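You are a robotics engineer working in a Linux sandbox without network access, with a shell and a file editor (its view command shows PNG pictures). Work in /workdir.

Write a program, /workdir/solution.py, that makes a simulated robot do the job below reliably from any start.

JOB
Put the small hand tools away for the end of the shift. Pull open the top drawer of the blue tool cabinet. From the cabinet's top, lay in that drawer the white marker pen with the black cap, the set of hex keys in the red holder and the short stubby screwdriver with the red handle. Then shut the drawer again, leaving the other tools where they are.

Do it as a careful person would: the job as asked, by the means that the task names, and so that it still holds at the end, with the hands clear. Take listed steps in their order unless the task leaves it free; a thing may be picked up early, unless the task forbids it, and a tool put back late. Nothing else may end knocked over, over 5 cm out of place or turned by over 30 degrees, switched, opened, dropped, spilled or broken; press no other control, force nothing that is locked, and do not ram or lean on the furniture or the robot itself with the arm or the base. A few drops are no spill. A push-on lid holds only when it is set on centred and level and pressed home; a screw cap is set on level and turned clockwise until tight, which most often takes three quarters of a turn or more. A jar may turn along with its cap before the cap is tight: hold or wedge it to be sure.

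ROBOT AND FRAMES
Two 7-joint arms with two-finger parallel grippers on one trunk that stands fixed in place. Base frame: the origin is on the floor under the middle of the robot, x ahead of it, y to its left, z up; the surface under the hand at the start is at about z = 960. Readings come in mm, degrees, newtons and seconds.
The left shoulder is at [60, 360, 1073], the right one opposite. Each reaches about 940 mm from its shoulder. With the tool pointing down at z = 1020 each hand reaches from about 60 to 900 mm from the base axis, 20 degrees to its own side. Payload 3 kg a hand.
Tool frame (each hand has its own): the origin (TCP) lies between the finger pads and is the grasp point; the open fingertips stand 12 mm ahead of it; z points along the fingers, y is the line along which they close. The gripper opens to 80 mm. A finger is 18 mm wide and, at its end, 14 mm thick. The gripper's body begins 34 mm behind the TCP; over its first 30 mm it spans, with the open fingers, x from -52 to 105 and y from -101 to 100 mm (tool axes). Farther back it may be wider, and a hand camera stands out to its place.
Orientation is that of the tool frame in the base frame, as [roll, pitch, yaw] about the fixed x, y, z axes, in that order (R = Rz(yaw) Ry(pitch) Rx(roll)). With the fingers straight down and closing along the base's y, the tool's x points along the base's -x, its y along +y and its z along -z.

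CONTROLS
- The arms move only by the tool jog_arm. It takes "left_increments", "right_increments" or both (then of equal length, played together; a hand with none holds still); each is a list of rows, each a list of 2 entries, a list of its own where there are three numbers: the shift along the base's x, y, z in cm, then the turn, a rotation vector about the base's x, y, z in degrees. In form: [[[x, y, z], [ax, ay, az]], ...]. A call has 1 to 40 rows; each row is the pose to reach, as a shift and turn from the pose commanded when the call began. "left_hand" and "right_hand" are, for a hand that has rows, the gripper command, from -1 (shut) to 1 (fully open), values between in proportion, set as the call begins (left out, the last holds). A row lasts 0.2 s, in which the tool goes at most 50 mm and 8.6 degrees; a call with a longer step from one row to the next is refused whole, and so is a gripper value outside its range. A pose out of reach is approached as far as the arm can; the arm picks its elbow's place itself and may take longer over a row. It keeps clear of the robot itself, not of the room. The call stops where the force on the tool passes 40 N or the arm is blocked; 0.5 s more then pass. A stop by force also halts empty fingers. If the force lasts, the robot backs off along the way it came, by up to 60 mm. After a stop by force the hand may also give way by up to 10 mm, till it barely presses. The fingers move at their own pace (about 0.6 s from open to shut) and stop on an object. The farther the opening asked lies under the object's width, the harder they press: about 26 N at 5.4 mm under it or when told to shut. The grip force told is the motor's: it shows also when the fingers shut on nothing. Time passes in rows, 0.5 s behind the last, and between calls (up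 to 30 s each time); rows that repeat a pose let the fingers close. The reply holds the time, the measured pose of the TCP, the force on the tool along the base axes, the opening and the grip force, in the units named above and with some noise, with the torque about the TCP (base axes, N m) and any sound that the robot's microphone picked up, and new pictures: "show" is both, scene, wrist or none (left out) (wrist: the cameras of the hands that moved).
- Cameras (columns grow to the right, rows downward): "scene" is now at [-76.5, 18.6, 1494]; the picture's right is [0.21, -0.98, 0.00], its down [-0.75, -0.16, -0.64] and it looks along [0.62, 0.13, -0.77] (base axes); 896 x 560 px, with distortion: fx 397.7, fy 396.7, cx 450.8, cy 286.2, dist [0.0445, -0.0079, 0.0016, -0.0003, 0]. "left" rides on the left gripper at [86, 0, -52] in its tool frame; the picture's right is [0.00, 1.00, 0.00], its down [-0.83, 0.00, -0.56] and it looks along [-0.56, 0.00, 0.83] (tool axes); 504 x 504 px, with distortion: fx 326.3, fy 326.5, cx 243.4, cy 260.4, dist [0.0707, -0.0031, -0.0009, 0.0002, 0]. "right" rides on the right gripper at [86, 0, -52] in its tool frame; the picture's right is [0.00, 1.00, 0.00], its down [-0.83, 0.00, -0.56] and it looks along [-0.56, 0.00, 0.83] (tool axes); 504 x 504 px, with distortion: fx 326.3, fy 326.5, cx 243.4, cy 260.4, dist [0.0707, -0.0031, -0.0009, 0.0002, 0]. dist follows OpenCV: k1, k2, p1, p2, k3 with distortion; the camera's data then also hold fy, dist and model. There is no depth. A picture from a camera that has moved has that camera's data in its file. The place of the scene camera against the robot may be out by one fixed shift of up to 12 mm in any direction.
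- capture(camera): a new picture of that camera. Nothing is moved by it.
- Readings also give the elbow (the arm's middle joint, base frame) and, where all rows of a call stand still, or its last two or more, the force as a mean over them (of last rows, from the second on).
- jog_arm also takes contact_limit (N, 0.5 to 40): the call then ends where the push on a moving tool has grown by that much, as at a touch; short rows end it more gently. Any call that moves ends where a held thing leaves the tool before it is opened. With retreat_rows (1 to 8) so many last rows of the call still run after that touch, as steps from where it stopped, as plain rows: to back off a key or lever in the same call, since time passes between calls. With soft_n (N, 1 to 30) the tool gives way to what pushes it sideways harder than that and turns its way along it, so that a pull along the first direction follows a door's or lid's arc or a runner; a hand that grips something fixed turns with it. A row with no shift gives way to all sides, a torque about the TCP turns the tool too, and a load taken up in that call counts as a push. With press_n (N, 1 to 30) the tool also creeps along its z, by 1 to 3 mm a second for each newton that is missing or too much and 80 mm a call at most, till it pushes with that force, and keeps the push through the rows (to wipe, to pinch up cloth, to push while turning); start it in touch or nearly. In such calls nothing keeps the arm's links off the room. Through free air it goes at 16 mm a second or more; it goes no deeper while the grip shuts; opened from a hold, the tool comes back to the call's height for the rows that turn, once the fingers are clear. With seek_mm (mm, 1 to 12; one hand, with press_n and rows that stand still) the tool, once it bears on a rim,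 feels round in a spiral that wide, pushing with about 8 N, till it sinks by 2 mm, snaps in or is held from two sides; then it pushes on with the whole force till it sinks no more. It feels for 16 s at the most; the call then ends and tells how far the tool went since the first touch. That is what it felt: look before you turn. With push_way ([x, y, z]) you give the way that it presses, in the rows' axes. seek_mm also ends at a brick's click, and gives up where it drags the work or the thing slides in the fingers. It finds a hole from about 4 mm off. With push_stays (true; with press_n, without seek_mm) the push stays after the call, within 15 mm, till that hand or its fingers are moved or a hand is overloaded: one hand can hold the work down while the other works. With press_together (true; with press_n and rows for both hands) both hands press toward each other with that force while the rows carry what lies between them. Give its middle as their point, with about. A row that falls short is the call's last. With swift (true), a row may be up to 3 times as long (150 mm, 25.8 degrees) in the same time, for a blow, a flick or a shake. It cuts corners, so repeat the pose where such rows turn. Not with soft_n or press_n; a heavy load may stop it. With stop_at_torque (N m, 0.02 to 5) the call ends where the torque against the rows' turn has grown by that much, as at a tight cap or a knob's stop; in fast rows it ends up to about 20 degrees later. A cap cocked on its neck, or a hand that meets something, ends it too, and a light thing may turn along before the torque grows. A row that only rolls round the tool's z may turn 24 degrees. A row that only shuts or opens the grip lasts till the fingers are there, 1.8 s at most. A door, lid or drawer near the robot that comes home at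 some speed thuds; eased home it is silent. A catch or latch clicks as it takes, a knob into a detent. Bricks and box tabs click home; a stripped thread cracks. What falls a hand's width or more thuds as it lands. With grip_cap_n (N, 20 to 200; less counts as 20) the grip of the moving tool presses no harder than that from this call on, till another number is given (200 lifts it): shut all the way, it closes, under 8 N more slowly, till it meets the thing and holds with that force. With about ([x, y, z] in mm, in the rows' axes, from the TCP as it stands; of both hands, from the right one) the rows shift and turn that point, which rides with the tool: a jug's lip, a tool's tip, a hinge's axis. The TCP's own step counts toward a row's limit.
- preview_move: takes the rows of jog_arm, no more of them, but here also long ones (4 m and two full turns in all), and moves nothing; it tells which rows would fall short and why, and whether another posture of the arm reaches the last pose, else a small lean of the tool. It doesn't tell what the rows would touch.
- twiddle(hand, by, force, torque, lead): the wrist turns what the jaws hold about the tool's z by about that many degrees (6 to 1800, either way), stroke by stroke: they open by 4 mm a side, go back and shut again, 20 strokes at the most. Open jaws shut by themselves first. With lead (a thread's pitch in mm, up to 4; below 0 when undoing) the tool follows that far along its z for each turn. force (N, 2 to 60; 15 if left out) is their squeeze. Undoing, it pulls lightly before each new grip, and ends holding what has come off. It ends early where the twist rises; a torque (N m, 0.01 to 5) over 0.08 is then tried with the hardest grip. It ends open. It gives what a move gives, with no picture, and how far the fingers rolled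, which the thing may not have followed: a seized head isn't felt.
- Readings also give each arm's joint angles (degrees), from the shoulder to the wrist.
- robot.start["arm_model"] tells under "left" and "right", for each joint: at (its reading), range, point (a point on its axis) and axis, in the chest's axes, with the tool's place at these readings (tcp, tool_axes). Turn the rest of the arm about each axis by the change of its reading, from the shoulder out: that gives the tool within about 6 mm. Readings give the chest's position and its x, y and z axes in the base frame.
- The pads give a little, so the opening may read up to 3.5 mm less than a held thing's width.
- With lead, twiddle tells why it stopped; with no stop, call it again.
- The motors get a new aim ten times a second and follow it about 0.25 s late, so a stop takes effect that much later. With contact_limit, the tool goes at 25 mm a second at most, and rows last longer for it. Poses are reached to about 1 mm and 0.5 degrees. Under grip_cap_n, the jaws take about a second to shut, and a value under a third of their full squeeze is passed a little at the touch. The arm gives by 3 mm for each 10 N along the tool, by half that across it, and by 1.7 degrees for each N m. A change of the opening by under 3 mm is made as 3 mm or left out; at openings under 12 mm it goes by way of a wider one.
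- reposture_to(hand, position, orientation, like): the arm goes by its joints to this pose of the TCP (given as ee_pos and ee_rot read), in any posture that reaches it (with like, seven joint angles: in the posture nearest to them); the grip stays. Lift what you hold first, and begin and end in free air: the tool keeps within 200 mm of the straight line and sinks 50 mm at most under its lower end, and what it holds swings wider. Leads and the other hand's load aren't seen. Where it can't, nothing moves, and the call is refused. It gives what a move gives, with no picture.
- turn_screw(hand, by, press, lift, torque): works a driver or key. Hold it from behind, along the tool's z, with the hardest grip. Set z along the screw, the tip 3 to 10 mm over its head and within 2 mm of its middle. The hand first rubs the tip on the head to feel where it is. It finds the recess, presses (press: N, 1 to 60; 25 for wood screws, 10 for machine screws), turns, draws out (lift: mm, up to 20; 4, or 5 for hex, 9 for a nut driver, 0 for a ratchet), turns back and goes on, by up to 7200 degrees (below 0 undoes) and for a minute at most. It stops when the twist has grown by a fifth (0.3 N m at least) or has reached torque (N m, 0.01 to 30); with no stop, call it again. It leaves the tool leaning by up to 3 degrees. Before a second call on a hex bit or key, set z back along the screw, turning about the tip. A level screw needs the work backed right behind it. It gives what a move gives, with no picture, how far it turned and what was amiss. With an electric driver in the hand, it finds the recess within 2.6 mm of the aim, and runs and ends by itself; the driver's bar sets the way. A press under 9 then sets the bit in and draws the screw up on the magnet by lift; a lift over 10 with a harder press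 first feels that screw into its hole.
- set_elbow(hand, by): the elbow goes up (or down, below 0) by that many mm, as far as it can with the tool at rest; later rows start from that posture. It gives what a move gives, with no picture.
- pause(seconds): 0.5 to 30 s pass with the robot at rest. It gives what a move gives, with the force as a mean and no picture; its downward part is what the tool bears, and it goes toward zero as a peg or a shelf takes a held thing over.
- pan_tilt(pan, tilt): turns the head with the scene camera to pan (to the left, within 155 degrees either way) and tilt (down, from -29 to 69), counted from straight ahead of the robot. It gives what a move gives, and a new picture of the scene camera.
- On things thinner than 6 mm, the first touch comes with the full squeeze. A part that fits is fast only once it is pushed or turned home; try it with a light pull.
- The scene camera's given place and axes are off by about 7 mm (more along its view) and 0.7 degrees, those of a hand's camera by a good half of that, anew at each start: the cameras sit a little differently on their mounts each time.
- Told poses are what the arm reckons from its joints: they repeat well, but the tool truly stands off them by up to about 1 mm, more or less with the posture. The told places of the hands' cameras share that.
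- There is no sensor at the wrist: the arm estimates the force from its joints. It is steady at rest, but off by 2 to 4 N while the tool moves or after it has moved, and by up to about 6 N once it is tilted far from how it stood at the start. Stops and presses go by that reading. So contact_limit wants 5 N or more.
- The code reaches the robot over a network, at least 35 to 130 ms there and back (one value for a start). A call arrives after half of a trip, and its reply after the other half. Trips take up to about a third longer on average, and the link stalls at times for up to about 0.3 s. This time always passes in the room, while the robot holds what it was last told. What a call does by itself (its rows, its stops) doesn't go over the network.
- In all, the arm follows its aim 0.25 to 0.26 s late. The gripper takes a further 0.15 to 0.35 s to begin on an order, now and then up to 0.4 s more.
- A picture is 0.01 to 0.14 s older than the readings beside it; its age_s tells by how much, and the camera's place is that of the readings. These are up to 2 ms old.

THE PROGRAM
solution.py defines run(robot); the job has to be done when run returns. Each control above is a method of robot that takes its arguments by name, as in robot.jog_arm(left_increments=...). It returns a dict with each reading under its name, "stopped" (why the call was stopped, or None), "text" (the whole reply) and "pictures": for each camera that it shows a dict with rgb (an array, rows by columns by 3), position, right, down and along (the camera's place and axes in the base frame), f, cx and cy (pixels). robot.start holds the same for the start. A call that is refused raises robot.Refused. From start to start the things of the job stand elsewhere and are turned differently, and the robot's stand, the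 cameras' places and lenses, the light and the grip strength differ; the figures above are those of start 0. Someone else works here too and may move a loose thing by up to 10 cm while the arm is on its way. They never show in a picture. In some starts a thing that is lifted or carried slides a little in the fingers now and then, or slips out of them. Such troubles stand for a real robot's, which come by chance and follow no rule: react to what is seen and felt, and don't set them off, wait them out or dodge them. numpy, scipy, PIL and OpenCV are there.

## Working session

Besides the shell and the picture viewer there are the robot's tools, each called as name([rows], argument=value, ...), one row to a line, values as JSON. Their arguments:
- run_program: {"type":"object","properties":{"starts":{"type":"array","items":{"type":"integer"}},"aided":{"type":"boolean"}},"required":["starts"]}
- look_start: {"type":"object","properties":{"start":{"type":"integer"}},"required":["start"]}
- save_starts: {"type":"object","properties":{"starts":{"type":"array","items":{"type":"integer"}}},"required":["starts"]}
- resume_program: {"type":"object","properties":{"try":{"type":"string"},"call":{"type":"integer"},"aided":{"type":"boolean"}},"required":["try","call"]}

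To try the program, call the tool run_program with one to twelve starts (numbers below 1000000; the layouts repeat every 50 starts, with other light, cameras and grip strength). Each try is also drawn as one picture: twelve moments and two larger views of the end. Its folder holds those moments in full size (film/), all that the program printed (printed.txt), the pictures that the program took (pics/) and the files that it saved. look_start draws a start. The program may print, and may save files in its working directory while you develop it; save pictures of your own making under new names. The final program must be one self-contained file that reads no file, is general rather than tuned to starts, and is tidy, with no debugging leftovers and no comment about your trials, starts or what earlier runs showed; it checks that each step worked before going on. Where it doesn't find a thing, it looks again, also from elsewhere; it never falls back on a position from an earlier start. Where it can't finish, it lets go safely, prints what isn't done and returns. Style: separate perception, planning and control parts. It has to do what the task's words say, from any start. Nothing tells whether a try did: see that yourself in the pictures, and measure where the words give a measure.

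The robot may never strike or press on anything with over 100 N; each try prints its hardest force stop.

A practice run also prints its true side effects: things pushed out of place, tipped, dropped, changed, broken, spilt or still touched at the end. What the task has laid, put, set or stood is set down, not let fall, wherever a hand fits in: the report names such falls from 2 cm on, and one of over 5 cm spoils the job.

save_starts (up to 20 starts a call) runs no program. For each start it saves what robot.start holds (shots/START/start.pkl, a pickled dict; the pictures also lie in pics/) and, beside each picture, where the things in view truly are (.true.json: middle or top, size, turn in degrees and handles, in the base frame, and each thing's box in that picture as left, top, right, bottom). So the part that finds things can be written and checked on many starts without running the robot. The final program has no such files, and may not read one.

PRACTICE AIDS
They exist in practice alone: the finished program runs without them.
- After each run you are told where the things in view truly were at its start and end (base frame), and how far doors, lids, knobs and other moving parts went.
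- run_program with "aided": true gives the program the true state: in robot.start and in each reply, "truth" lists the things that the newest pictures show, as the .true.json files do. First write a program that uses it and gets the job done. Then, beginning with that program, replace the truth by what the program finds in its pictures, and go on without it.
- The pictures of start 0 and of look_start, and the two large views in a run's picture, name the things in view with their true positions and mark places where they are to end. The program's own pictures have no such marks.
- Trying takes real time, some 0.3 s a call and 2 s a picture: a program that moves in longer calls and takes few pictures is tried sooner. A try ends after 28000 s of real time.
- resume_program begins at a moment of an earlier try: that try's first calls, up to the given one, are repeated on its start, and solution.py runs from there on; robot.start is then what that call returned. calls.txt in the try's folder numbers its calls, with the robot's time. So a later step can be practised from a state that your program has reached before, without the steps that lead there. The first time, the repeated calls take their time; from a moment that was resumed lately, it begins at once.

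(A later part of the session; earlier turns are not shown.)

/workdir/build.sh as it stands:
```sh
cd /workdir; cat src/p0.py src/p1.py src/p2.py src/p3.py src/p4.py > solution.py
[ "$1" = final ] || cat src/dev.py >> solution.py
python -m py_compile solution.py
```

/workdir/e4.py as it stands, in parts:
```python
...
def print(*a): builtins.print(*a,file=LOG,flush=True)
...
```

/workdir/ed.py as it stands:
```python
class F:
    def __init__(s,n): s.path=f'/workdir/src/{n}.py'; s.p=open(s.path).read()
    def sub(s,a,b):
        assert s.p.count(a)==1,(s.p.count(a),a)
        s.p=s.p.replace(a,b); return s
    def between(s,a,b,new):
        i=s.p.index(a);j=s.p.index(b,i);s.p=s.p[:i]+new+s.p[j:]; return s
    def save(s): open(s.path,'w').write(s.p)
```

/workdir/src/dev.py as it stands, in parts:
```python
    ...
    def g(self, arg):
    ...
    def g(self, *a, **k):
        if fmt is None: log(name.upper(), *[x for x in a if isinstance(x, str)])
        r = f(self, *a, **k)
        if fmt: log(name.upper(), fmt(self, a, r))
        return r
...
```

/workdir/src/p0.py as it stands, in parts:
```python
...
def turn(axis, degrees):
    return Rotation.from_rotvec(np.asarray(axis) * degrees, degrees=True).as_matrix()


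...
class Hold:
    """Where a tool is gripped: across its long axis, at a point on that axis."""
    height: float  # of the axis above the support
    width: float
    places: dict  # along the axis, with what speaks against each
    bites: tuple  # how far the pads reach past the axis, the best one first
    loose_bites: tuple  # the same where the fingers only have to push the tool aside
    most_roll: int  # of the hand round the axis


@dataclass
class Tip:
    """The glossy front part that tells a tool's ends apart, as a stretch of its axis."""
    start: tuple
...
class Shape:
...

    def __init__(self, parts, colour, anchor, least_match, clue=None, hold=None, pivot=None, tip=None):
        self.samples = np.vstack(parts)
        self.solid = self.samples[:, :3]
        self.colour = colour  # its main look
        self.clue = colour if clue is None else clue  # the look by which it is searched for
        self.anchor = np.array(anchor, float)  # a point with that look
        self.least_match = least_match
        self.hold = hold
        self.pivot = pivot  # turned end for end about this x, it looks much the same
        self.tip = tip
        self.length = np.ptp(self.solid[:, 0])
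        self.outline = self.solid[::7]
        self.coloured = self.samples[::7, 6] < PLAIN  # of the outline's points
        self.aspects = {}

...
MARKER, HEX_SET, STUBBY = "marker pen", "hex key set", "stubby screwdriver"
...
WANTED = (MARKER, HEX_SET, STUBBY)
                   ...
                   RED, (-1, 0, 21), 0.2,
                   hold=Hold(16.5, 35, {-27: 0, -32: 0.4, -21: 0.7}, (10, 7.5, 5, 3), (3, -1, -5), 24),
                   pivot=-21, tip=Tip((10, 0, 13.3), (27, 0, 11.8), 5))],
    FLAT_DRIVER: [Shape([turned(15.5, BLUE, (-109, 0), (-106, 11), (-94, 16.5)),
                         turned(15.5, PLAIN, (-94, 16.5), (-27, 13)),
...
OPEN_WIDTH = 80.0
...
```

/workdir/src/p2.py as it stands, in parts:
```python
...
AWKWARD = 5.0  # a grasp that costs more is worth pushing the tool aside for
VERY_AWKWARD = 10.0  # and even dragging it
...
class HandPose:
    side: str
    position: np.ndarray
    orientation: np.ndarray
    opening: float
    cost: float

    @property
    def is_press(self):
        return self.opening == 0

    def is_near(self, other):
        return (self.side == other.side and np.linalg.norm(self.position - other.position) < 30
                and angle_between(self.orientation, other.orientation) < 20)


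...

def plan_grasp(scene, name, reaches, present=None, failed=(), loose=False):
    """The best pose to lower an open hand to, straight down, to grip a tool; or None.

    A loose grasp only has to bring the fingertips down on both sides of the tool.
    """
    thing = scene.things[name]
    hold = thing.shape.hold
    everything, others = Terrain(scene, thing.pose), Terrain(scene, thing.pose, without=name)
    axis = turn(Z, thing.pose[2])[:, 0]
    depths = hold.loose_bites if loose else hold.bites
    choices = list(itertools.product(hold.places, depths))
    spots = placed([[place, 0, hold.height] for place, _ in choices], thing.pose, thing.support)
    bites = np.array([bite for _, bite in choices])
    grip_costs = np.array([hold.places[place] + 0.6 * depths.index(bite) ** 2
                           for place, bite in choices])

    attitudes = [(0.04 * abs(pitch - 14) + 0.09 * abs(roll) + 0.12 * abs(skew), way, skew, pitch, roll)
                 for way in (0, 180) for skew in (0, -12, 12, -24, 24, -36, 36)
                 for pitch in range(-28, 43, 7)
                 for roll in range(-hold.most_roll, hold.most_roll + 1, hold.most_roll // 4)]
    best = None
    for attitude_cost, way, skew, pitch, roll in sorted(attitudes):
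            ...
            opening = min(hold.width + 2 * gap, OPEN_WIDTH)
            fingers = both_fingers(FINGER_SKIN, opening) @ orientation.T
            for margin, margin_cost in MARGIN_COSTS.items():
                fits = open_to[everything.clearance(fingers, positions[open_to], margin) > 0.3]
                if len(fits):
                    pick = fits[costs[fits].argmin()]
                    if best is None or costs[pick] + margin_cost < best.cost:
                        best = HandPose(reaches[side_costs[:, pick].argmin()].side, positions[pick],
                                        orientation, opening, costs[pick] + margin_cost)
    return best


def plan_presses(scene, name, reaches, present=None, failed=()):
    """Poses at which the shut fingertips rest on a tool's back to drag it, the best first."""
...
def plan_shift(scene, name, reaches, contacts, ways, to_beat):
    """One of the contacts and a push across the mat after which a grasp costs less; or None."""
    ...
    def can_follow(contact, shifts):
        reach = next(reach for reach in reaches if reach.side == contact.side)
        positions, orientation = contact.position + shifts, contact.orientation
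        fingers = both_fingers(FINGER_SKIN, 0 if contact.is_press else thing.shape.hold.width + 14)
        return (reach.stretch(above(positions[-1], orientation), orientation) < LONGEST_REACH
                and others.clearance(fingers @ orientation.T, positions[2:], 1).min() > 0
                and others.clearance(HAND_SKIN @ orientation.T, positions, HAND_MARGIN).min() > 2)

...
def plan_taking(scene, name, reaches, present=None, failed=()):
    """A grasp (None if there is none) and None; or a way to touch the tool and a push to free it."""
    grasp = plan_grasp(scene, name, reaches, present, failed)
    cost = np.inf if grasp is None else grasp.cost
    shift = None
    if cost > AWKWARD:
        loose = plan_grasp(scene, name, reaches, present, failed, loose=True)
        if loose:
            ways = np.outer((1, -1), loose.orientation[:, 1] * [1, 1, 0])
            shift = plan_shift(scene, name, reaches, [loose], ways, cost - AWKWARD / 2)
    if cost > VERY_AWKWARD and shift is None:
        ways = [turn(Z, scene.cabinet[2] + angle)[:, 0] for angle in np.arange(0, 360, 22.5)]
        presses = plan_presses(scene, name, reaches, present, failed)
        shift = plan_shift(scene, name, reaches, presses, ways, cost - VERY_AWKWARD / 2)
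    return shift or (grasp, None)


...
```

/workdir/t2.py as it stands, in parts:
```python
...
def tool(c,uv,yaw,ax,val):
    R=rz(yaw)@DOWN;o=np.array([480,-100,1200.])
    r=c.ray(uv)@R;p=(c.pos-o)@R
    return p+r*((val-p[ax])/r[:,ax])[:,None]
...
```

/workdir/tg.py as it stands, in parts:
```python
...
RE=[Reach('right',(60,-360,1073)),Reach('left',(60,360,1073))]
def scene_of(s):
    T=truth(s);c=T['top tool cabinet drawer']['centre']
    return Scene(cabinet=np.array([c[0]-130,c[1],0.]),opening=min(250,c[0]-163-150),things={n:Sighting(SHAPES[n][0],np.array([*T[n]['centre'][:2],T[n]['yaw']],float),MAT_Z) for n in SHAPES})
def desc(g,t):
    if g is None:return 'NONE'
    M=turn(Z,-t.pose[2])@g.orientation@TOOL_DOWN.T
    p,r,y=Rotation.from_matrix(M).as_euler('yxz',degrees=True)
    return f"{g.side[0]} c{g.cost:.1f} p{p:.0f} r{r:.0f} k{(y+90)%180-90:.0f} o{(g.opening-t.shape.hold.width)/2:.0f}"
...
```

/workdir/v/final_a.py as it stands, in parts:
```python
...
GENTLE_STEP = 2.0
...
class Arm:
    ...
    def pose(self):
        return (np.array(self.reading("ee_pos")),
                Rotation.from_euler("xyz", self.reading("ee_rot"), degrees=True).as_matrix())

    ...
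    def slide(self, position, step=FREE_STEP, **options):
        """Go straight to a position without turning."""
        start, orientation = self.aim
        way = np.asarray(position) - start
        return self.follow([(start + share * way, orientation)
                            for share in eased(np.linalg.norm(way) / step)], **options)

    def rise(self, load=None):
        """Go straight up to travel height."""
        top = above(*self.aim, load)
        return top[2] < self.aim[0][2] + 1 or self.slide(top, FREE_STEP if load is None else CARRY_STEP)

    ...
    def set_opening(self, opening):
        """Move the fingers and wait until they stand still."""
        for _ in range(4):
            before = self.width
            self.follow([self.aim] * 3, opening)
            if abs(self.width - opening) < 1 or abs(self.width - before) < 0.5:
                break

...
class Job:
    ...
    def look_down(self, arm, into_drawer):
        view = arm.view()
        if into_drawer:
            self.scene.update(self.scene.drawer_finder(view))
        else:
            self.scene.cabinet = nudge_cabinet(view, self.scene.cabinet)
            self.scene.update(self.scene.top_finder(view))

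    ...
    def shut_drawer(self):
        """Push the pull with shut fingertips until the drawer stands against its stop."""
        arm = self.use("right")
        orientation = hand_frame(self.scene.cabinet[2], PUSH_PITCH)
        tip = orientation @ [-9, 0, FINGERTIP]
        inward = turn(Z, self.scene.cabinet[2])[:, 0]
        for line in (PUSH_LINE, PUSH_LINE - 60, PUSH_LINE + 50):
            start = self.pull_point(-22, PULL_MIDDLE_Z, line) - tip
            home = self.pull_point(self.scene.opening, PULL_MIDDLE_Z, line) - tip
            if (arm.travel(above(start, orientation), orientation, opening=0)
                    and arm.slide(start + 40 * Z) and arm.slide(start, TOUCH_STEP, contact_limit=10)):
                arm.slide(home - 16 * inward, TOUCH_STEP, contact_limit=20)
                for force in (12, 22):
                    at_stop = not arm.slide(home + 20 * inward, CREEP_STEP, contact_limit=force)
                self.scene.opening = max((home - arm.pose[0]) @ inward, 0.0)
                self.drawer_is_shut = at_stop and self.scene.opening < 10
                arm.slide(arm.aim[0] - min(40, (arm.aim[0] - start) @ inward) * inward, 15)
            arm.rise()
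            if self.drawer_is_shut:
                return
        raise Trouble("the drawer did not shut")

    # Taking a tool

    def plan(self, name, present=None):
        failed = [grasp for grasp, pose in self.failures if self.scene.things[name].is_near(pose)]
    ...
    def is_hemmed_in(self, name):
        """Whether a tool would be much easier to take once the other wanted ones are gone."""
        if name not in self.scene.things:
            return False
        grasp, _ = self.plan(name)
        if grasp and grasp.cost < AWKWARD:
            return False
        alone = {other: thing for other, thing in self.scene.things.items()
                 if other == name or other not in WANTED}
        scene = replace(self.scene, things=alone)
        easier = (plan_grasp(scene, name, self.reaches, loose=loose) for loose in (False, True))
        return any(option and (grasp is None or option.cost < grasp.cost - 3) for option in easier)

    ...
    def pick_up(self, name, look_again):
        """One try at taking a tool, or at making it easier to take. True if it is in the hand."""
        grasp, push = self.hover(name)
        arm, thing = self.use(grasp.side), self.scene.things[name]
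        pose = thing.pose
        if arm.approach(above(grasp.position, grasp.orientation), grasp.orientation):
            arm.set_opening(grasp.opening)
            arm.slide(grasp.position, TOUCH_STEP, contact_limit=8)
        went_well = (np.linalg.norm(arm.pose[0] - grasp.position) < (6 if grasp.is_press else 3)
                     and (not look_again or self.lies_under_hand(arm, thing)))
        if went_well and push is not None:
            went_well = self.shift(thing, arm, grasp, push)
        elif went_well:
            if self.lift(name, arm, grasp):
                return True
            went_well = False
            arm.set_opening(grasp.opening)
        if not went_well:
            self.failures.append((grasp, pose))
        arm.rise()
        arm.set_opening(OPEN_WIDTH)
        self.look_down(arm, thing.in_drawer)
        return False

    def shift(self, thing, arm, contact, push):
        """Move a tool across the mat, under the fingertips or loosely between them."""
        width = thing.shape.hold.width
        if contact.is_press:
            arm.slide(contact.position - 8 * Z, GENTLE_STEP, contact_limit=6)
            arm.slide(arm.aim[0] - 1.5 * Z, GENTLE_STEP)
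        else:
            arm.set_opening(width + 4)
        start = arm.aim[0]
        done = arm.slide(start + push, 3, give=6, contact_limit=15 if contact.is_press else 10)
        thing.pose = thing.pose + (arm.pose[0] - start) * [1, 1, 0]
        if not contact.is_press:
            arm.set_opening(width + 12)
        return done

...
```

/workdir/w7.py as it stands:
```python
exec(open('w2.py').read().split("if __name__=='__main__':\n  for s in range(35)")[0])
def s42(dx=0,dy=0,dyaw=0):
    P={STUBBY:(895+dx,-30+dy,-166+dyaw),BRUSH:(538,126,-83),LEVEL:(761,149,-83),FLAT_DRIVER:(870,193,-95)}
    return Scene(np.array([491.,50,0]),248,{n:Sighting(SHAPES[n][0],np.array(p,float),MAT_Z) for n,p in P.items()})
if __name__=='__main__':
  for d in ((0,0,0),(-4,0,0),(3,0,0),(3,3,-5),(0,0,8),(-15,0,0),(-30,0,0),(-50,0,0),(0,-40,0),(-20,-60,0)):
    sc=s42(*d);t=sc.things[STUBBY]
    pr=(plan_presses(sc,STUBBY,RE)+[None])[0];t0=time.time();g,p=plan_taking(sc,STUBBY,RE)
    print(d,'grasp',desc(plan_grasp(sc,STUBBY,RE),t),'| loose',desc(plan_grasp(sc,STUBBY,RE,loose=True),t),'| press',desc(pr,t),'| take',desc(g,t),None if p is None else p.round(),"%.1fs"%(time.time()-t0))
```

```bash
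cd /workdir && cat > w8.py <<'E'
exec(open('w7.py').read().split("if __name__=='__main__':\n  for d")[0])
for d in ((0,0,0),(1,-2,-1),(1,-2,3),(1,-2,6),(2,-2,8),(-2,-8,6),(3,0,0),(3,3,-5),(-3,0,0),(2,0,-4)):
    sc=s42(*d);t=sc.things[STUBBY]
    lo=plan_grasp(sc,STUBBY,RE,loose=True)
    sh=None
    if lo:
        ways = np.outer((1, -1), lo.orientation[:, 1] * [1, 1, 0])
        sh=plan_shift(sc,STUBBY,RE,[lo],ways,np.inf)
    print(d,'| loose',desc(lo,t),None if sh is None else sh[1].round())
E
python w8.py; head -30 w2.py; sed -n 235,300p src/p1.py
```

```text
(0, 0, 0) | loose NONE None
(1, -2, -1) | loose NONE None
(1, -2, 3) | loose NONE None
(1, -2, 6) | loose NONE None
(2, -2, 8) | loose NONE None
(-2, -8, 6) | loose r c13.3 p42 r-24 k-24 o10 [  -7. -100.   -0.]
(3, 0, 0) | loose NONE None
(3, 3, -5) | loose NONE None
(-3, 0, 0) | loose r c11.1 p42 r-24 k-12 o10 [   3. -100.   -0.]
(2, 0, -4) | loose NONE None
exec(open('tg.py').read().split("if __name__")[0])
from scipy.spatial import cKDTree
def gaps(sc,n):
    P=placed(sc.things[n].shape.solid[::3],sc.things[n].pose)[:,:2];tr=cKDTree(P);o={}
    for m,t in sc.things.items():
        if m!=n:o[m]=tr.query(t.outline()[:,:2])[0].min()
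    L=P-sc.cabinet[:2]
    o['rim']=min(L[:,0].min()-8,452-L[:,0].max(),332-np.abs(L[:,1]).max())
    return o
if __name__=='__main__':
  for s in range(35):
    sc=scene_of(s);r=[]
    for n in WANTED:
        g=gaps(sc,n);m=min(g,key=g.get);r.append(f"{n[:4]} {g[m]:4.0f} {m[:4]:4} y{sc.things[n].pose[2]:5.0f}")
    print(s,sc.cabinet[:2],' | '.join(r),[np.r_[sc.things[n].pose[:2]-sc.cabinet[:2],sc.things[n].pose[2]].round().astype(int).tolist() for n in (LEVEL,)])
        inside = share(dark, np.linspace(30 - opening, -30, 6)) if opening > 70 else 0.0
        return inside * min(share(view.blueness, np.array([1, 3, 6, 10]) - opening),
                            share(dull, np.array([-1, -3, -6, -10]) - opening))

    openings = np.arange(70.0, 380.0)
    scores = np.array([score(opening) for opening in openings])
    return float(openings[scores.argmax()]) if scores.max() > 0.5 else None


@dataclass
class Sighting:
    shape: Shape
    pose: np.ndarray
    support: float  # height of what it lies on
    evidence: float = 0.0  # pixels that speak for it, less those that speak against
    match: float = 0.0  # the same as a share of its coloured pixels
    seen: float = 0.0  # share of its coloured parts that the picture shows
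    sureness: float = 0.0  # that it points this way and not the other, as log odds

    @property
    def in_drawer(self):
        return self.support == DRAWER_FLOOR_Z

    def outline(self):
        return placed(self.shape.outline, self.pose, self.support)

    def is_near(self, pose):
        return np.linalg.norm(self.pose[:2] - pose[:2]) < 10

    def is_credible(self):
        least_seen = min(0.3, 40 / self.shape.length)
        return self.match >= self.shape.least_match and self.seen >= least_seen and self.evidence > 40

    def is_clear(self):
        return self.seen > 0.7 and self.match > 1.3 * self.shape.least_match


class Finder:
    """Fits the shapes to one picture of one support: the mat, or the drawer's floor."""

    def __init__(self, view, cabinet, support, xs, half_width):
        self.view, self.cabinet, self.support = view, cabinet, support
        self.xs, self.half_width = xs, half_width
        ground = grid(spaced(xs[0] + 8, xs[1] - 8, 8), spaced(8 - half_width, half_width - 8, 8), [5])
        ground = placed(ground, cabinet, support)
        values, seen = view.sample(view.grey, ground)
        brightness = max(float(np.median(values[seen])), 15.0) if seen.any() else 45.0
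        self.looks = view.looks(support, brightness)
        window = np.zeros_like(view.free)
        u, v, ahead = view.pixels(ground)
        if ahead.sum() > 2:
            cv2.fillConvexPoly(window, cv2.convexHull(np.c_[u, v][ahead].astype(np.int32)), 1)
        self.looks[BLUE] *= window  # the cabinet's own blue is no tool's

    def on_support(self, points, slack=0.0):
        local = (points[:, :2] - self.cabinet[:2]) @ turn(Z, self.cabinet[2])[:2, :2]
        return ((local[:, 0] > self.xs[0] - slack) & (local[:, 0] < self.xs[1] + slack)
                & (np.abs(local[:, 1]) < self.half_width + slack))

    def weigh(self, shape, poses, count):
        """For neighbouring poses: the evidence, the coloured pixels seen, and their share."""
        sight = self.view.position - placed([shape.anchor], poses[0], self.support)[0]
        points, looks = shape.aspect(turn(Z, -poses[0, 2]) @ sight)
        coloured = looks[:count] != PLAIN
        there = placed_many(points[:count], poses, self.support)
        pixels = ((ASPECT_CELL * self.view.matrix[0, 0]) ** 2 * max(1, len(points) / count)
```

```bash
cd /workdir && rm -rf src_v2 && cp -r src src_v2 && python - <<'E'
from ed import F
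F('p0').sub("""    most_roll: int  # of the hand round the axis
""","""    most_roll: int  # of the hand round the axis
    is_loose: bool = False

    def loosened(self):
        return replace(self, bites=self.loose_bites, is_loose=True)
""").sub("""    def __init__(self, parts, colour, anchor, least_match, clue=None, hold=None, pivot=None, tip=None):
""","""    def __init__(self, parts, colour, anchor, least_match,
                 clue=None, hold=None, stem=None, pivot=None, tip=None):
""").sub("""        self.hold = hold
""","""        self.hold = hold
        self.stem = stem  # a hold that is good enough to tow it by, but not to carry it
""").sub("""(10, 7.5, 5, 3), (3, -1, -5), 24),
""","""(10, 7.5, 5, 3), (3, -1, -5), 24),
                   stem=Hold(12, 6, {24: 0, 30: 0.3, 36: 0.8}, (6, 4, 2), (), 16),
""").save()

F('p2').sub("""    opening: float
    cost: float

    @property
    def is_press(self):
        return self.opening == 0
""","""    opening: float
    cost: float
    hold: Hold = None

    @property
    def is_press(self):
        return self.hold is None
""").sub('''def plan_grasp(scene, name, reaches, present=None, failed=(), loose=False):
    """The best pose to lower an open hand to, straight down, to grip a tool; or None.

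    A loose grasp only has to bring the fingertips down on both sides of the tool.
    """
    thing = scene.things[name]
    hold = thing.shape.hold
''','''def plan_grasp(scene, name, reaches, present=None, failed=(), hold=None):
    """The best pose to lower an open hand to, straight down, to grip a tool; or None."""
    thing = scene.things[name]
    hold = hold or thing.shape.hold
''').sub("""    depths = hold.loose_bites if loose else hold.bites
    choices = list(itertools.product(hold.places, depths))
""","""    choices = list(itertools.product(hold.places, hold.bites))
""").sub("0.6 * depths.index(bite) ** 2","0.6 * hold.bites.index(bite) ** 2"
).sub("""orientation, opening, costs[pick] + margin_cost)
    return best


def plan_presses""","""orientation, opening, costs[pick] + margin_cost, hold)
    return best


def plan_presses""").sub("0 if contact.is_press else thing.shape.hold.width + 14)","0 if contact.is_press else contact.hold.width + 14)"
).sub("""    grasp = plan_grasp(scene, name, reaches, present, failed)
    cost = np.inf if grasp is None else grasp.cost
    shift = None
    if cost > AWKWARD:
        loose = plan_grasp(scene, name, reaches, present, failed, loose=True)
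        if loose:
            ways = np.outer((1, -1), loose.orientation[:, 1] * [1, 1, 0])
            shift = plan_shift(scene, name, reaches, [loose], ways, cost - AWKWARD / 2)
    if cost > VERY_AWKWARD and shift is None:
        ways = [turn(Z, scene.cabinet[2] + angle)[:, 0] for angle in np.arange(0, 360, 22.5)]
        presses = plan_presses(scene, name, reaches, present, failed)
        shift = plan_shift(scene, name, reaches, presses, ways, cost - VERY_AWKWARD / 2)
    return shift or (grasp, None)
""","""    shape = scene.things[name].shape
    grasp = plan_grasp(scene, name, reaches, present, failed)
    cost = np.inf if grasp is None else grasp.cost
    any_way = [turn(Z, scene.cabinet[2] + angle)[:, 0] for angle in np.arange(0, 360, 22.5)]
    options = []  # what speaks against each, its hand poses, its ways and the gain it has to bring
    if cost > AWKWARD:
        pinch = shape.stem and plan_grasp(scene, name, reaches, present, failed, shape.stem)
        if pinch:
            options.append((pinch.cost, [pinch], any_way, AWKWARD / 2))
        loose = plan_grasp(scene, name, reaches, present, failed, shape.hold.loosened())
        if loose:
            sideways = np.outer((1, -1), loose.orientation[:, 1] * [1, 1, 0])
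            options.append((loose.cost + 3, [loose], sideways, AWKWARD / 2))
    if cost > VERY_AWKWARD:
        presses = plan_presses(scene, name, reaches, present, failed)
        if presses:
            options.append((presses[0].cost + 12, presses, any_way, VERY_AWKWARD / 2))
    for _, contacts, ways, gain in sorted(options, key=lambda option: option[0]):
        shift = plan_shift(scene, name, reaches, contacts, ways, cost - gain)
        if shift:
            return shift
    return grasp, None
""").save()

F('p4').sub("""        scene = replace(self.scene, things=alone)
        easier = (plan_grasp(scene, name, self.reaches, loose=loose) for loose in (False, True))
""","""        scene, firm = replace(self.scene, things=alone), alone[name].shape.hold
        easier = (plan_grasp(scene, name, self.reaches, hold=hold) for hold in (firm, firm.loosened()))
""").sub("""        if not went_well:
            self.failures.append((grasp, pose))
        arm.rise()
        arm.set_opening(OPEN_WIDTH)
        self.look_down(arm, thing.in_drawer)
        return False
""","""        arm.rise()
        arm.set_opening(OPEN_WIDTH)
        self.look_down(arm, thing.in_drawer)
        now = self.scene.things.get(name)
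        if not went_well or now and np.linalg.norm(now.pose[:2] - pose[:2]) < 5:
            self.failures.append((grasp, pose))
        return False
""").sub('''        """Move a tool across the mat, under the fingertips or loosely between them."""
        width = thing.shape.hold.width
        if contact.is_press:
            arm.slide(contact.position - 8 * Z, GENTLE_STEP, contact_limit=6)
            arm.slide(arm.aim[0] - 1.5 * Z, GENTLE_STEP)
        else:
            arm.set_opening(width + 4)
''','''        """Move a tool across the mat: under the fingertips, loosely between them, or pinched."""
        if contact.is_press:
            arm.slide(contact.position - 8 * Z, GENTLE_STEP, contact_limit=6)
            arm.slide(arm.aim[0] - 1.5 * Z, GENTLE_STEP)
        elif contact.hold.is_loose:
            arm.set_opening(contact.hold.width + 4)
        else:
            arm.set_opening(0)
            if not 1 < arm.width < contact.opening - 3:
                arm.set_opening(contact.opening)
                return False
''').sub("""            arm.set_opening(width + 12)
        return done""","""            arm.set_opening(max(contact.hold.width, arm.width - 4) + 12)
        return done""").save()
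E
cat tg.py | head -30; sh build.sh; awk 'length>105 {print FILENAME": "FNR}' src/p[0-4].py
```

```text
import sys,time,types
exec(open('src/p0.py').read()+open('src/p1.py').read()+open('src/p2.py').read())
from tab import *
RE=[Reach('right',(60,-360,1073)),Reach('left',(60,360,1073))]
def scene_of(s):
    T=truth(s);c=T['top tool cabinet drawer']['centre']
    return Scene(cabinet=np.array([c[0]-130,c[1],0.]),opening=min(250,c[0]-163-150),things={n:Sighting(SHAPES[n][0],np.array([*T[n]['centre'][:2],T[n]['yaw']],float),MAT_Z) for n in SHAPES})
def desc(g,t):
    if g is None:return 'NONE'
    M=turn(Z,-t.pose[2])@g.orientation@TOOL_DOWN.T
    p,r,y=Rotation.from_matrix(M).as_euler('yxz',degrees=True)
    return f"{g.side[0]} c{g.cost:.1f} p{p:.0f} r{r:.0f} k{(y+90)%180-90:.0f} o{(g.opening-t.shape.hold.width)/2:.0f}"
if __name__=='__main__':
  tm=0
  for s in range(int(sys.argv[1]),int(sys.argv[2])):
    sc=scene_of(s);o=[]
    for n in WANTED:
        t0=time.time();g=plan_grasp(sc,n,RE);sh=plan_shift(sc,n,RE,g.cost-2 if g else 99) if g is None or g.cost>5 else None;t=sc.things.pop(n);d=desc(g,t)+(f' SHIFT[{desc(sh[0],t)} {sh[1][:2].round()}]' if sh else '')
        if g:
            L=Load.gripped(t,g.position,g.orientation);l=plan_laying(sc,L,RE[g.side=='left'])
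            if l is None:d+=' NOLAY'
            else:
                sc.things[n]=L.lying(l.position,l.orientation,DRAWER_FLOOR_Z);d+=f" L{l.cost:.1f}"
        tm=max(tm,time.time()-t0);o.append(d)
    print(s,' | '.join(x for x in o if 'SHIFT' in x or 'NO' in x or float(x.split()[1][1:])>4.5))
  print(tm)
```

```bash
cd /workdir && python - <<'E'
from ed import F
F('p4').sub("arm.set_opening(max(contact.hold.width, arm.width - 4) + 12)","arm.set_opening(arm.width + 10)").save()
E
sh build.sh; cat tab.py | head -20; ls shots | tr '\n' ' '
```

```text
import json,pickle,glob,sys
import numpy as np
def truth(s):
    T={}
    for c in ['scene','left','right']:
        for t in json.load(open(f'shots/{s}/pics/000_{c}.true.json'))['things']:
            T[t['name']]=t
    return T
if __name__=='__main__':
  for s in range(35):
    T=truth(s); d=pickle.load(open(f'shots/{s}/start.pkl','rb'))
    t=T['top tool cabinet drawer']
    print(s,'drawer',t['centre'],t['handles'],t['axis'],t['shut_open'],'L',d['left_ee_pos'],'R',d['right_ee_pos'],d['head pan, tilt'])
    print('    ',' | '.join(f"{n[:9]} {[int(v) for v in t['centre']]} {int(t['yaw'])}" for n,t in sorted(T.items()) if 'drawer' not in n))
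  S=set()
  for s in range(35):
    for n,t in truth(s).items():
        if 'size' in t: S.add((n,tuple(t['size']),t['tilt']))
  print(sorted(S))
0 1 10 11 12 13 14 15 16 17 18 19 2 20 21 22 23 24 25 26 27 28 29 3 30 31 32 33 34 4 5 6 7 8 9 
```

save_starts(starts=[35,36,37,38,39,40,41,42,43,44])

```text
shots/35: start.pkl, pics/000_scene.true.json, pics/000_right.true.json, pics/000_left.true.json
shots/36: start.pkl, pics/000_scene.true.json, pics/000_right.true.json, pics/000_left.true.json
shots/37: start.pkl, pics/000_scene.true.json, pics/000_right.true.json, pics/000_left.true.json
shots/38: start.pkl, pics/000_scene.true.json, pics/000_right.true.json, pics/000_left.true.json
shots/39: start.pkl, pics/000_scene.true.json, pics/000_right.true.json, pics/000_left.true.json
shots/40: start.pkl, pics/000_scene.true.json, pics/000_right.true.json, pics/000_left.true.json
shots/41: start.pkl, pics/000_scene.true.json, pics/000_right.true.json, pics/000_left.true.json
shots/42: start.pkl, pics/000_scene.true.json, pics/000_right.true.json, pics/000_left.true.json
shots/43: start.pkl, pics/000_scene.true.json, pics/000_right.true.json, pics/000_left.true.json
shots/44: start.pkl, pics/000_scene.true.json, pics/000_right.true.json, pics/000_left.true.json
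```

```bash
cd /workdir && cat > w9.py <<'E'
exec(open('w7.py').read().split("if __name__=='__main__':\n  for d")[0])
def kind(g): return 'press' if g.is_press else 'loose' if g.hold.is_loose else 'stem' if g.hold.width<10 else 'grip'
def chain(sc,n):
    o=[]
    for i in range(4):
        t=sc.things[n];t0=time.time();g,p=plan_taking(sc,n,RE)
        if g is None: o.append('NONE');break
        if p is None:
            if i or g.cost>4.5:o.append(desc(g,t))
            break
        o.append(f"{kind(g)} {desc(g,t)} {p[:2].round()} {time.time()-t0:.0f}s");t.pose=t.pose+p
    return ' -> '.join(o)
if __name__=='__main__':
  if sys.argv[1]=='42':
    for d in ((0,0,0),(1,-2,6),(2,-2,8),(-2,-8,6),(3,3,-5),(2,0,-4)):
        print(d,chain(s42(*d),STUBBY),flush=True)
  else:
    for s in range(int(sys.argv[1]),int(sys.argv[2])):
        try: sc=scene_of(s)
        except KeyError as e: print(s,'no truth',e);continue
        o=[]
        for n in WANTED:
            c=chain(sc,n);sc.things.pop(n)
            if c:o.append(n[:4]+': '+c)
        if o:print(s,' | '.join(o),flush=True)
E
(python w9.py 42; python w9.py 0 20) > o1.txt 2>&1 & python w9.py 20 45 > o2.txt 2>&1; wait; cat o1.txt o2.txt
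```

```text
(0, 0, 0) press r c5.8 p56 r0 k15 o-18 [-23. -55.] 5s -> r c3.8 p35 r0 k0 o14
(1, -2, 6) press r c5.9 p49 r0 k0 o-18 [-23. -55.] 6s -> r c4.1 p35 r0 k0 o14
(2, -2, 8) press r c6.1 p49 r0 k0 o-18 [-23. -55.] 6s -> r c4.2 p35 r0 k0 o14
(-2, -8, 6) stem r c11.4 p-28 r16 k12 o-4 [  -0. -100.] 4s -> r c4.9 p35 r0 k0 o14
(3, 3, -5) press r c5.7 p56 r0 k15 o-18 [-38. -92.] 5s -> r c2.7 p35 r0 k0 o14
(2, 0, -4) press r c5.6 p56 r0 k15 o-18 [-38. -92.] 6s -> r c2.7 p35 r0 k0 o14
2 stub: r c4.6 p-28 r0 k0 o14
7 mark: r c14.3 p0 r-12 k0 o4
10 hex : l c6.8 p-28 r8 k0 o14
12 mark: loose r c1.6 p14 r0 k0 o14 [10.  0.] 1s -> r c3.5 p0 r0 k0 o4
14 stub: l c5.5 p-21 r6 k0 o14
17 mark: loose r c1.6 p14 r0 k0 o14 [ 2. 20.] 2s -> r c1.8 p14 r0 k0 o7 | stub: stem r c6.5 p-21 r-12 k0 o-4 [-32.  13.] 8s -> l c5.2 p42 r-6 k0 o10
20 stub: l c8.1 p42 r0 k24 o14
21 stub: stem r c5.8 p-28 r-8 k0 o4 [-71. -71.] 9s -> r c2.9 p-21 r0 k0 o14
24 hex : loose r c7.3 p14 r0 k36 o19 [18.  9.] 2s -> r c3.1 p-0 r4 k0 o10
27 stub: r c5.7 p-28 r-6 k0 o14
29 stub: r c7.6 p42 r0 k-36 o19
30 hex : r c5.9 p0 r4 k0 o7 | stub: r c5.5 p35 r6 k0 o14
31 mark: loose r c1.6 p14 r0 k0 o14 [10. -2.] 1s -> r c3.4 p14 r0 k0 o4
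32 stub: l c5.4 p42 r6 k-12 o14
33 stub: stem r c7.9 p28 r16 k0 o-4 [ -57. -139.] 7s -> r c2.4 p7 r-6 k0 o10
34 mark: loose r c1.8 p14 r0 k0 o14 [-2. 20.] 2s -> r c2.0 p14 r0 k0 o7 | stub: r c6.0 p-28 r-6 k0 o19
35 stub: stem r c10.2 p42 r12 k-12 o-8 [-92. -38.] 11s -> r c2.9 p28 r0 k0 o14
37 stub: stem l c8.3 p35 r-16 k0 o-4 [-13.  32.] 5s -> l c8.8 p42 r-12 k0 o10
39 mark: r c4.9 p0 r0 k0 o7
41 stub: loose r c6.6 p35 r18 k0 o14 [-100.    0.] 2s -> r c2.9 p0 r-6 k0 o14
42 stub: press r c5.8 p56 r0 k15 o-18 [-23. -55.] 5s -> r c3.8 p35 r0 k0 o14
44 stub: l c9.2 p42 r-6 k36 o19
```

```bash
cd /workdir && cat > w10.py <<'E'
exec(open('w9.py').read().split("if __name__=='__main__':\n  if sys")[0])
H={'shaft':Hold(12,6,{24:0,30:.3,36:.8},(6,4,2),(),16),
   'shaft24':Hold(12,6,{24:0,30:.3,36:.8,18:1},(6,4,2,0),(),24),
   'shaft40':Hold(12,6,{24:0,30:.3,36:.8,18:1},(6,4,2,0),(),40),
   'collar':Hold(14.3,26.5,{0:0,5:.5,9:1},(6,3,0,-3),(),24),
   'collar36':Hold(14.3,26.5,{0:0,5:.5,9:1},(6,3,0,-3),(),36),
   'loose':Hold(16.5,35,{-27:0,-21:.7,-14:1,-7:2},(3,-1,-5),(),24),
   'loose36':Hold(16.5,35,{-27:0,-21:.7},(3,-1,-5),(),36),
   }
for d in ((0,0,0),(1,-2,6),(2,-2,8),(3,3,-5),(2,0,-4)):
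    sc=s42(*d);t=sc.things[STUBBY]
    print(d,' | '.join(k+' '+desc(plan_grasp(sc,STUBBY,RE,hold=h),t) for k,h in H.items()),flush=True)
E
python w10.py
```

```text
(0, 0, 0) shaft NONE | shaft24 NONE | shaft40 NONE | collar r c5.9 p35 r-6 k0 o10 | collar36 r c6.1 p35 r-9 k0 o10 | loose r c6.8 p42 r-6 k0 o14 | loose36 NONE
(1, -2, 6) shaft NONE | shaft24 NONE | shaft40 NONE | collar r c6.3 p35 r-6 k0 o10 | collar36 r c6.6 p35 r-9 k0 o10 | loose r c7.0 p42 r-6 k0 o14 | loose36 NONE
(2, -2, 8) shaft NONE | shaft24 r c13.9 p35 r-18 k12 o-8 | shaft40 r c14.2 p35 r-20 k12 o-10 | collar r c6.5 p35 r-6 k0 o10 | collar36 r c6.8 p35 r-9 k0 o10 | loose r c6.6 p42 r0 k0 o14 | loose36 NONE
(3, 3, -5) shaft NONE | shaft24 NONE | shaft40 NONE | collar r c8.2 p35 r-6 k0 o10 | collar36 r c6.6 p35 r-9 k0 o10 | loose r c7.5 p42 r-12 k0 o14 | loose36 NONE
(2, 0, -4) shaft NONE | shaft24 NONE | shaft40 NONE | collar r c6.4 p35 r-12 k0 o10 | collar36 r c8.2 p35 r-9 k0 o10 | loose r c7.0 p42 r-6 k0 o14 | loose36 NONE
```

```bash
cd /workdir && python - <<'E'
from ed import F
F('p0').sub("clue=None, hold=None, stem=None, pivot=None, tip=None):","clue=None, hold=None, tows=(), pivot=None, tip=None):"
).sub("        self.stem = stem  # a hold that is good enough to tow it by, but not to carry it\n",
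      "        self.tows = tows  # holds that are good enough to tow it by, but not to carry it\n"
).sub("""                   stem=Hold(12, 6, {24: 0, 30: 0.3, 36: 0.8}, (6, 4, 2), (), 16),
""","""                   tows=(Hold(14.3, 26.5, {0: 0, 4: 0.5}, (7, 4, 2), (), 24),  # by the collar
                         Hold(12, 6, {24: 0, 30: 0.3, 36: 0.8}, (6, 4, 2), (), 16)),  # by the shaft
""").save()
F('p2').sub("""        pinch = shape.stem and plan_grasp(scene, name, reaches, present, failed, shape.stem)
        if pinch:
            options.append((pinch.cost, [pinch], any_way, AWKWARD / 2))
        loose = plan_grasp(scene, name, reaches, present, failed, shape.hold.loosened())
        if loose:
            sideways = np.outer((1, -1), loose.orientation[:, 1] * [1, 1, 0])
            options.append((loose.cost + 3, [loose], sideways, AWKWARD / 2))
""","""        for hold in (*shape.tows, shape.hold.loosened()):
            contact = plan_grasp(scene, name, reaches, present, failed, hold)
            if contact and hold.is_loose:
                sideways = np.outer((1, -1), contact.orientation[:, 1] * [1, 1, 0])
                options.append((contact.cost + 3, [contact], sideways, AWKWARD / 2))
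            elif contact:
                options.append((contact.cost, [contact], any_way, AWKWARD / 2))
""").save()
E
sed -i "s/'stem' if g.hold.width<10 else 'grip'/'shaft' if g.hold.width<10 else 'collar'/" w9.py
sh build.sh; (python w9.py 42; python w9.py 0 20) > o1.txt 2>&1 & python w9.py 20 45 > o2.txt 2>&1; wait; cat o1.txt o2.txt | grep -e '->'; grep NONE o1.txt o2.txt
```

```text
(0, 0, 0) collar r c7.2 p35 r-12 k0 o6 [  -0. -100.] 3s -> r c4.8 p35 r0 k0 o14
(1, -2, 6) collar r c9.6 p35 r-12 k-12 o15 [  -0. -100.] 3s -> r c5.1 p35 r0 k0 o10
(2, -2, 8) collar r c7.7 p42 r-12 k0 o10 [  -0. -100.] 4s -> r c6.1 p35 r0 k0 o14
(-2, -8, 6) collar r c5.9 p35 r-6 k0 o10 [  -0. -100.] 3s -> r c4.9 p35 r0 k0 o14
(3, 3, -5) collar r c9.2 p42 r-12 k12 o15 [  -0. -100.] 3s -> r c4.9 p35 r0 k0 o14
(2, 0, -4) collar r c9.1 p42 r-12 k12 o15 [  -0. -100.] 3s -> r c4.8 p35 r0 k0 o14
12 mark: loose r c1.6 p14 r0 k0 o14 [10.  0.] 1s -> r c3.5 p0 r0 k0 o4
17 mark: loose r c1.6 p14 r0 k0 o14 [ 2. 20.] 2s -> r c1.8 p14 r0 k0 o7 | stub: shaft r c6.5 p-21 r-12 k0 o-4 [-32.  13.] 8s -> l c5.2 p42 r-6 k0 o10
21 stub: shaft r c5.8 p-28 r-8 k0 o4 [-71. -71.] 10s -> r c2.9 p-21 r0 k0 o14
24 hex : loose r c7.3 p14 r0 k36 o19 [18.  9.] 2s -> r c3.1 p-0 r4 k0 o10
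31 mark: loose r c1.6 p14 r0 k0 o14 [10. -2.] 1s -> r c3.4 p14 r0 k0 o4
33 stub: shaft r c7.9 p28 r16 k0 o-4 [ -57. -139.] 8s -> r c2.4 p7 r-6 k0 o10
34 mark: loose r c1.8 p14 r0 k0 o14 [-2. 20.] 2s -> r c2.0 p14 r0 k0 o7 | stub: r c6.0 p-28 r-6 k0 o19
35 stub: shaft r c10.2 p42 r12 k-12 o-8 [-92. -38.] 12s -> r c2.9 p28 r0 k0 o14
37 stub: shaft l c8.3 p35 r-16 k0 o-4 [-13.  32.] 6s -> l c8.8 p42 r-12 k0 o10
41 stub: loose r c6.6 p35 r18 k0 o14 [-100.    0.] 2s -> r c2.9 p0 r-6 k0 o14
42 stub: collar r c7.2 p35 r-12 k0 o6 [  -0. -100.] 3s -> r c4.8 p35 r0 k0 o14
```

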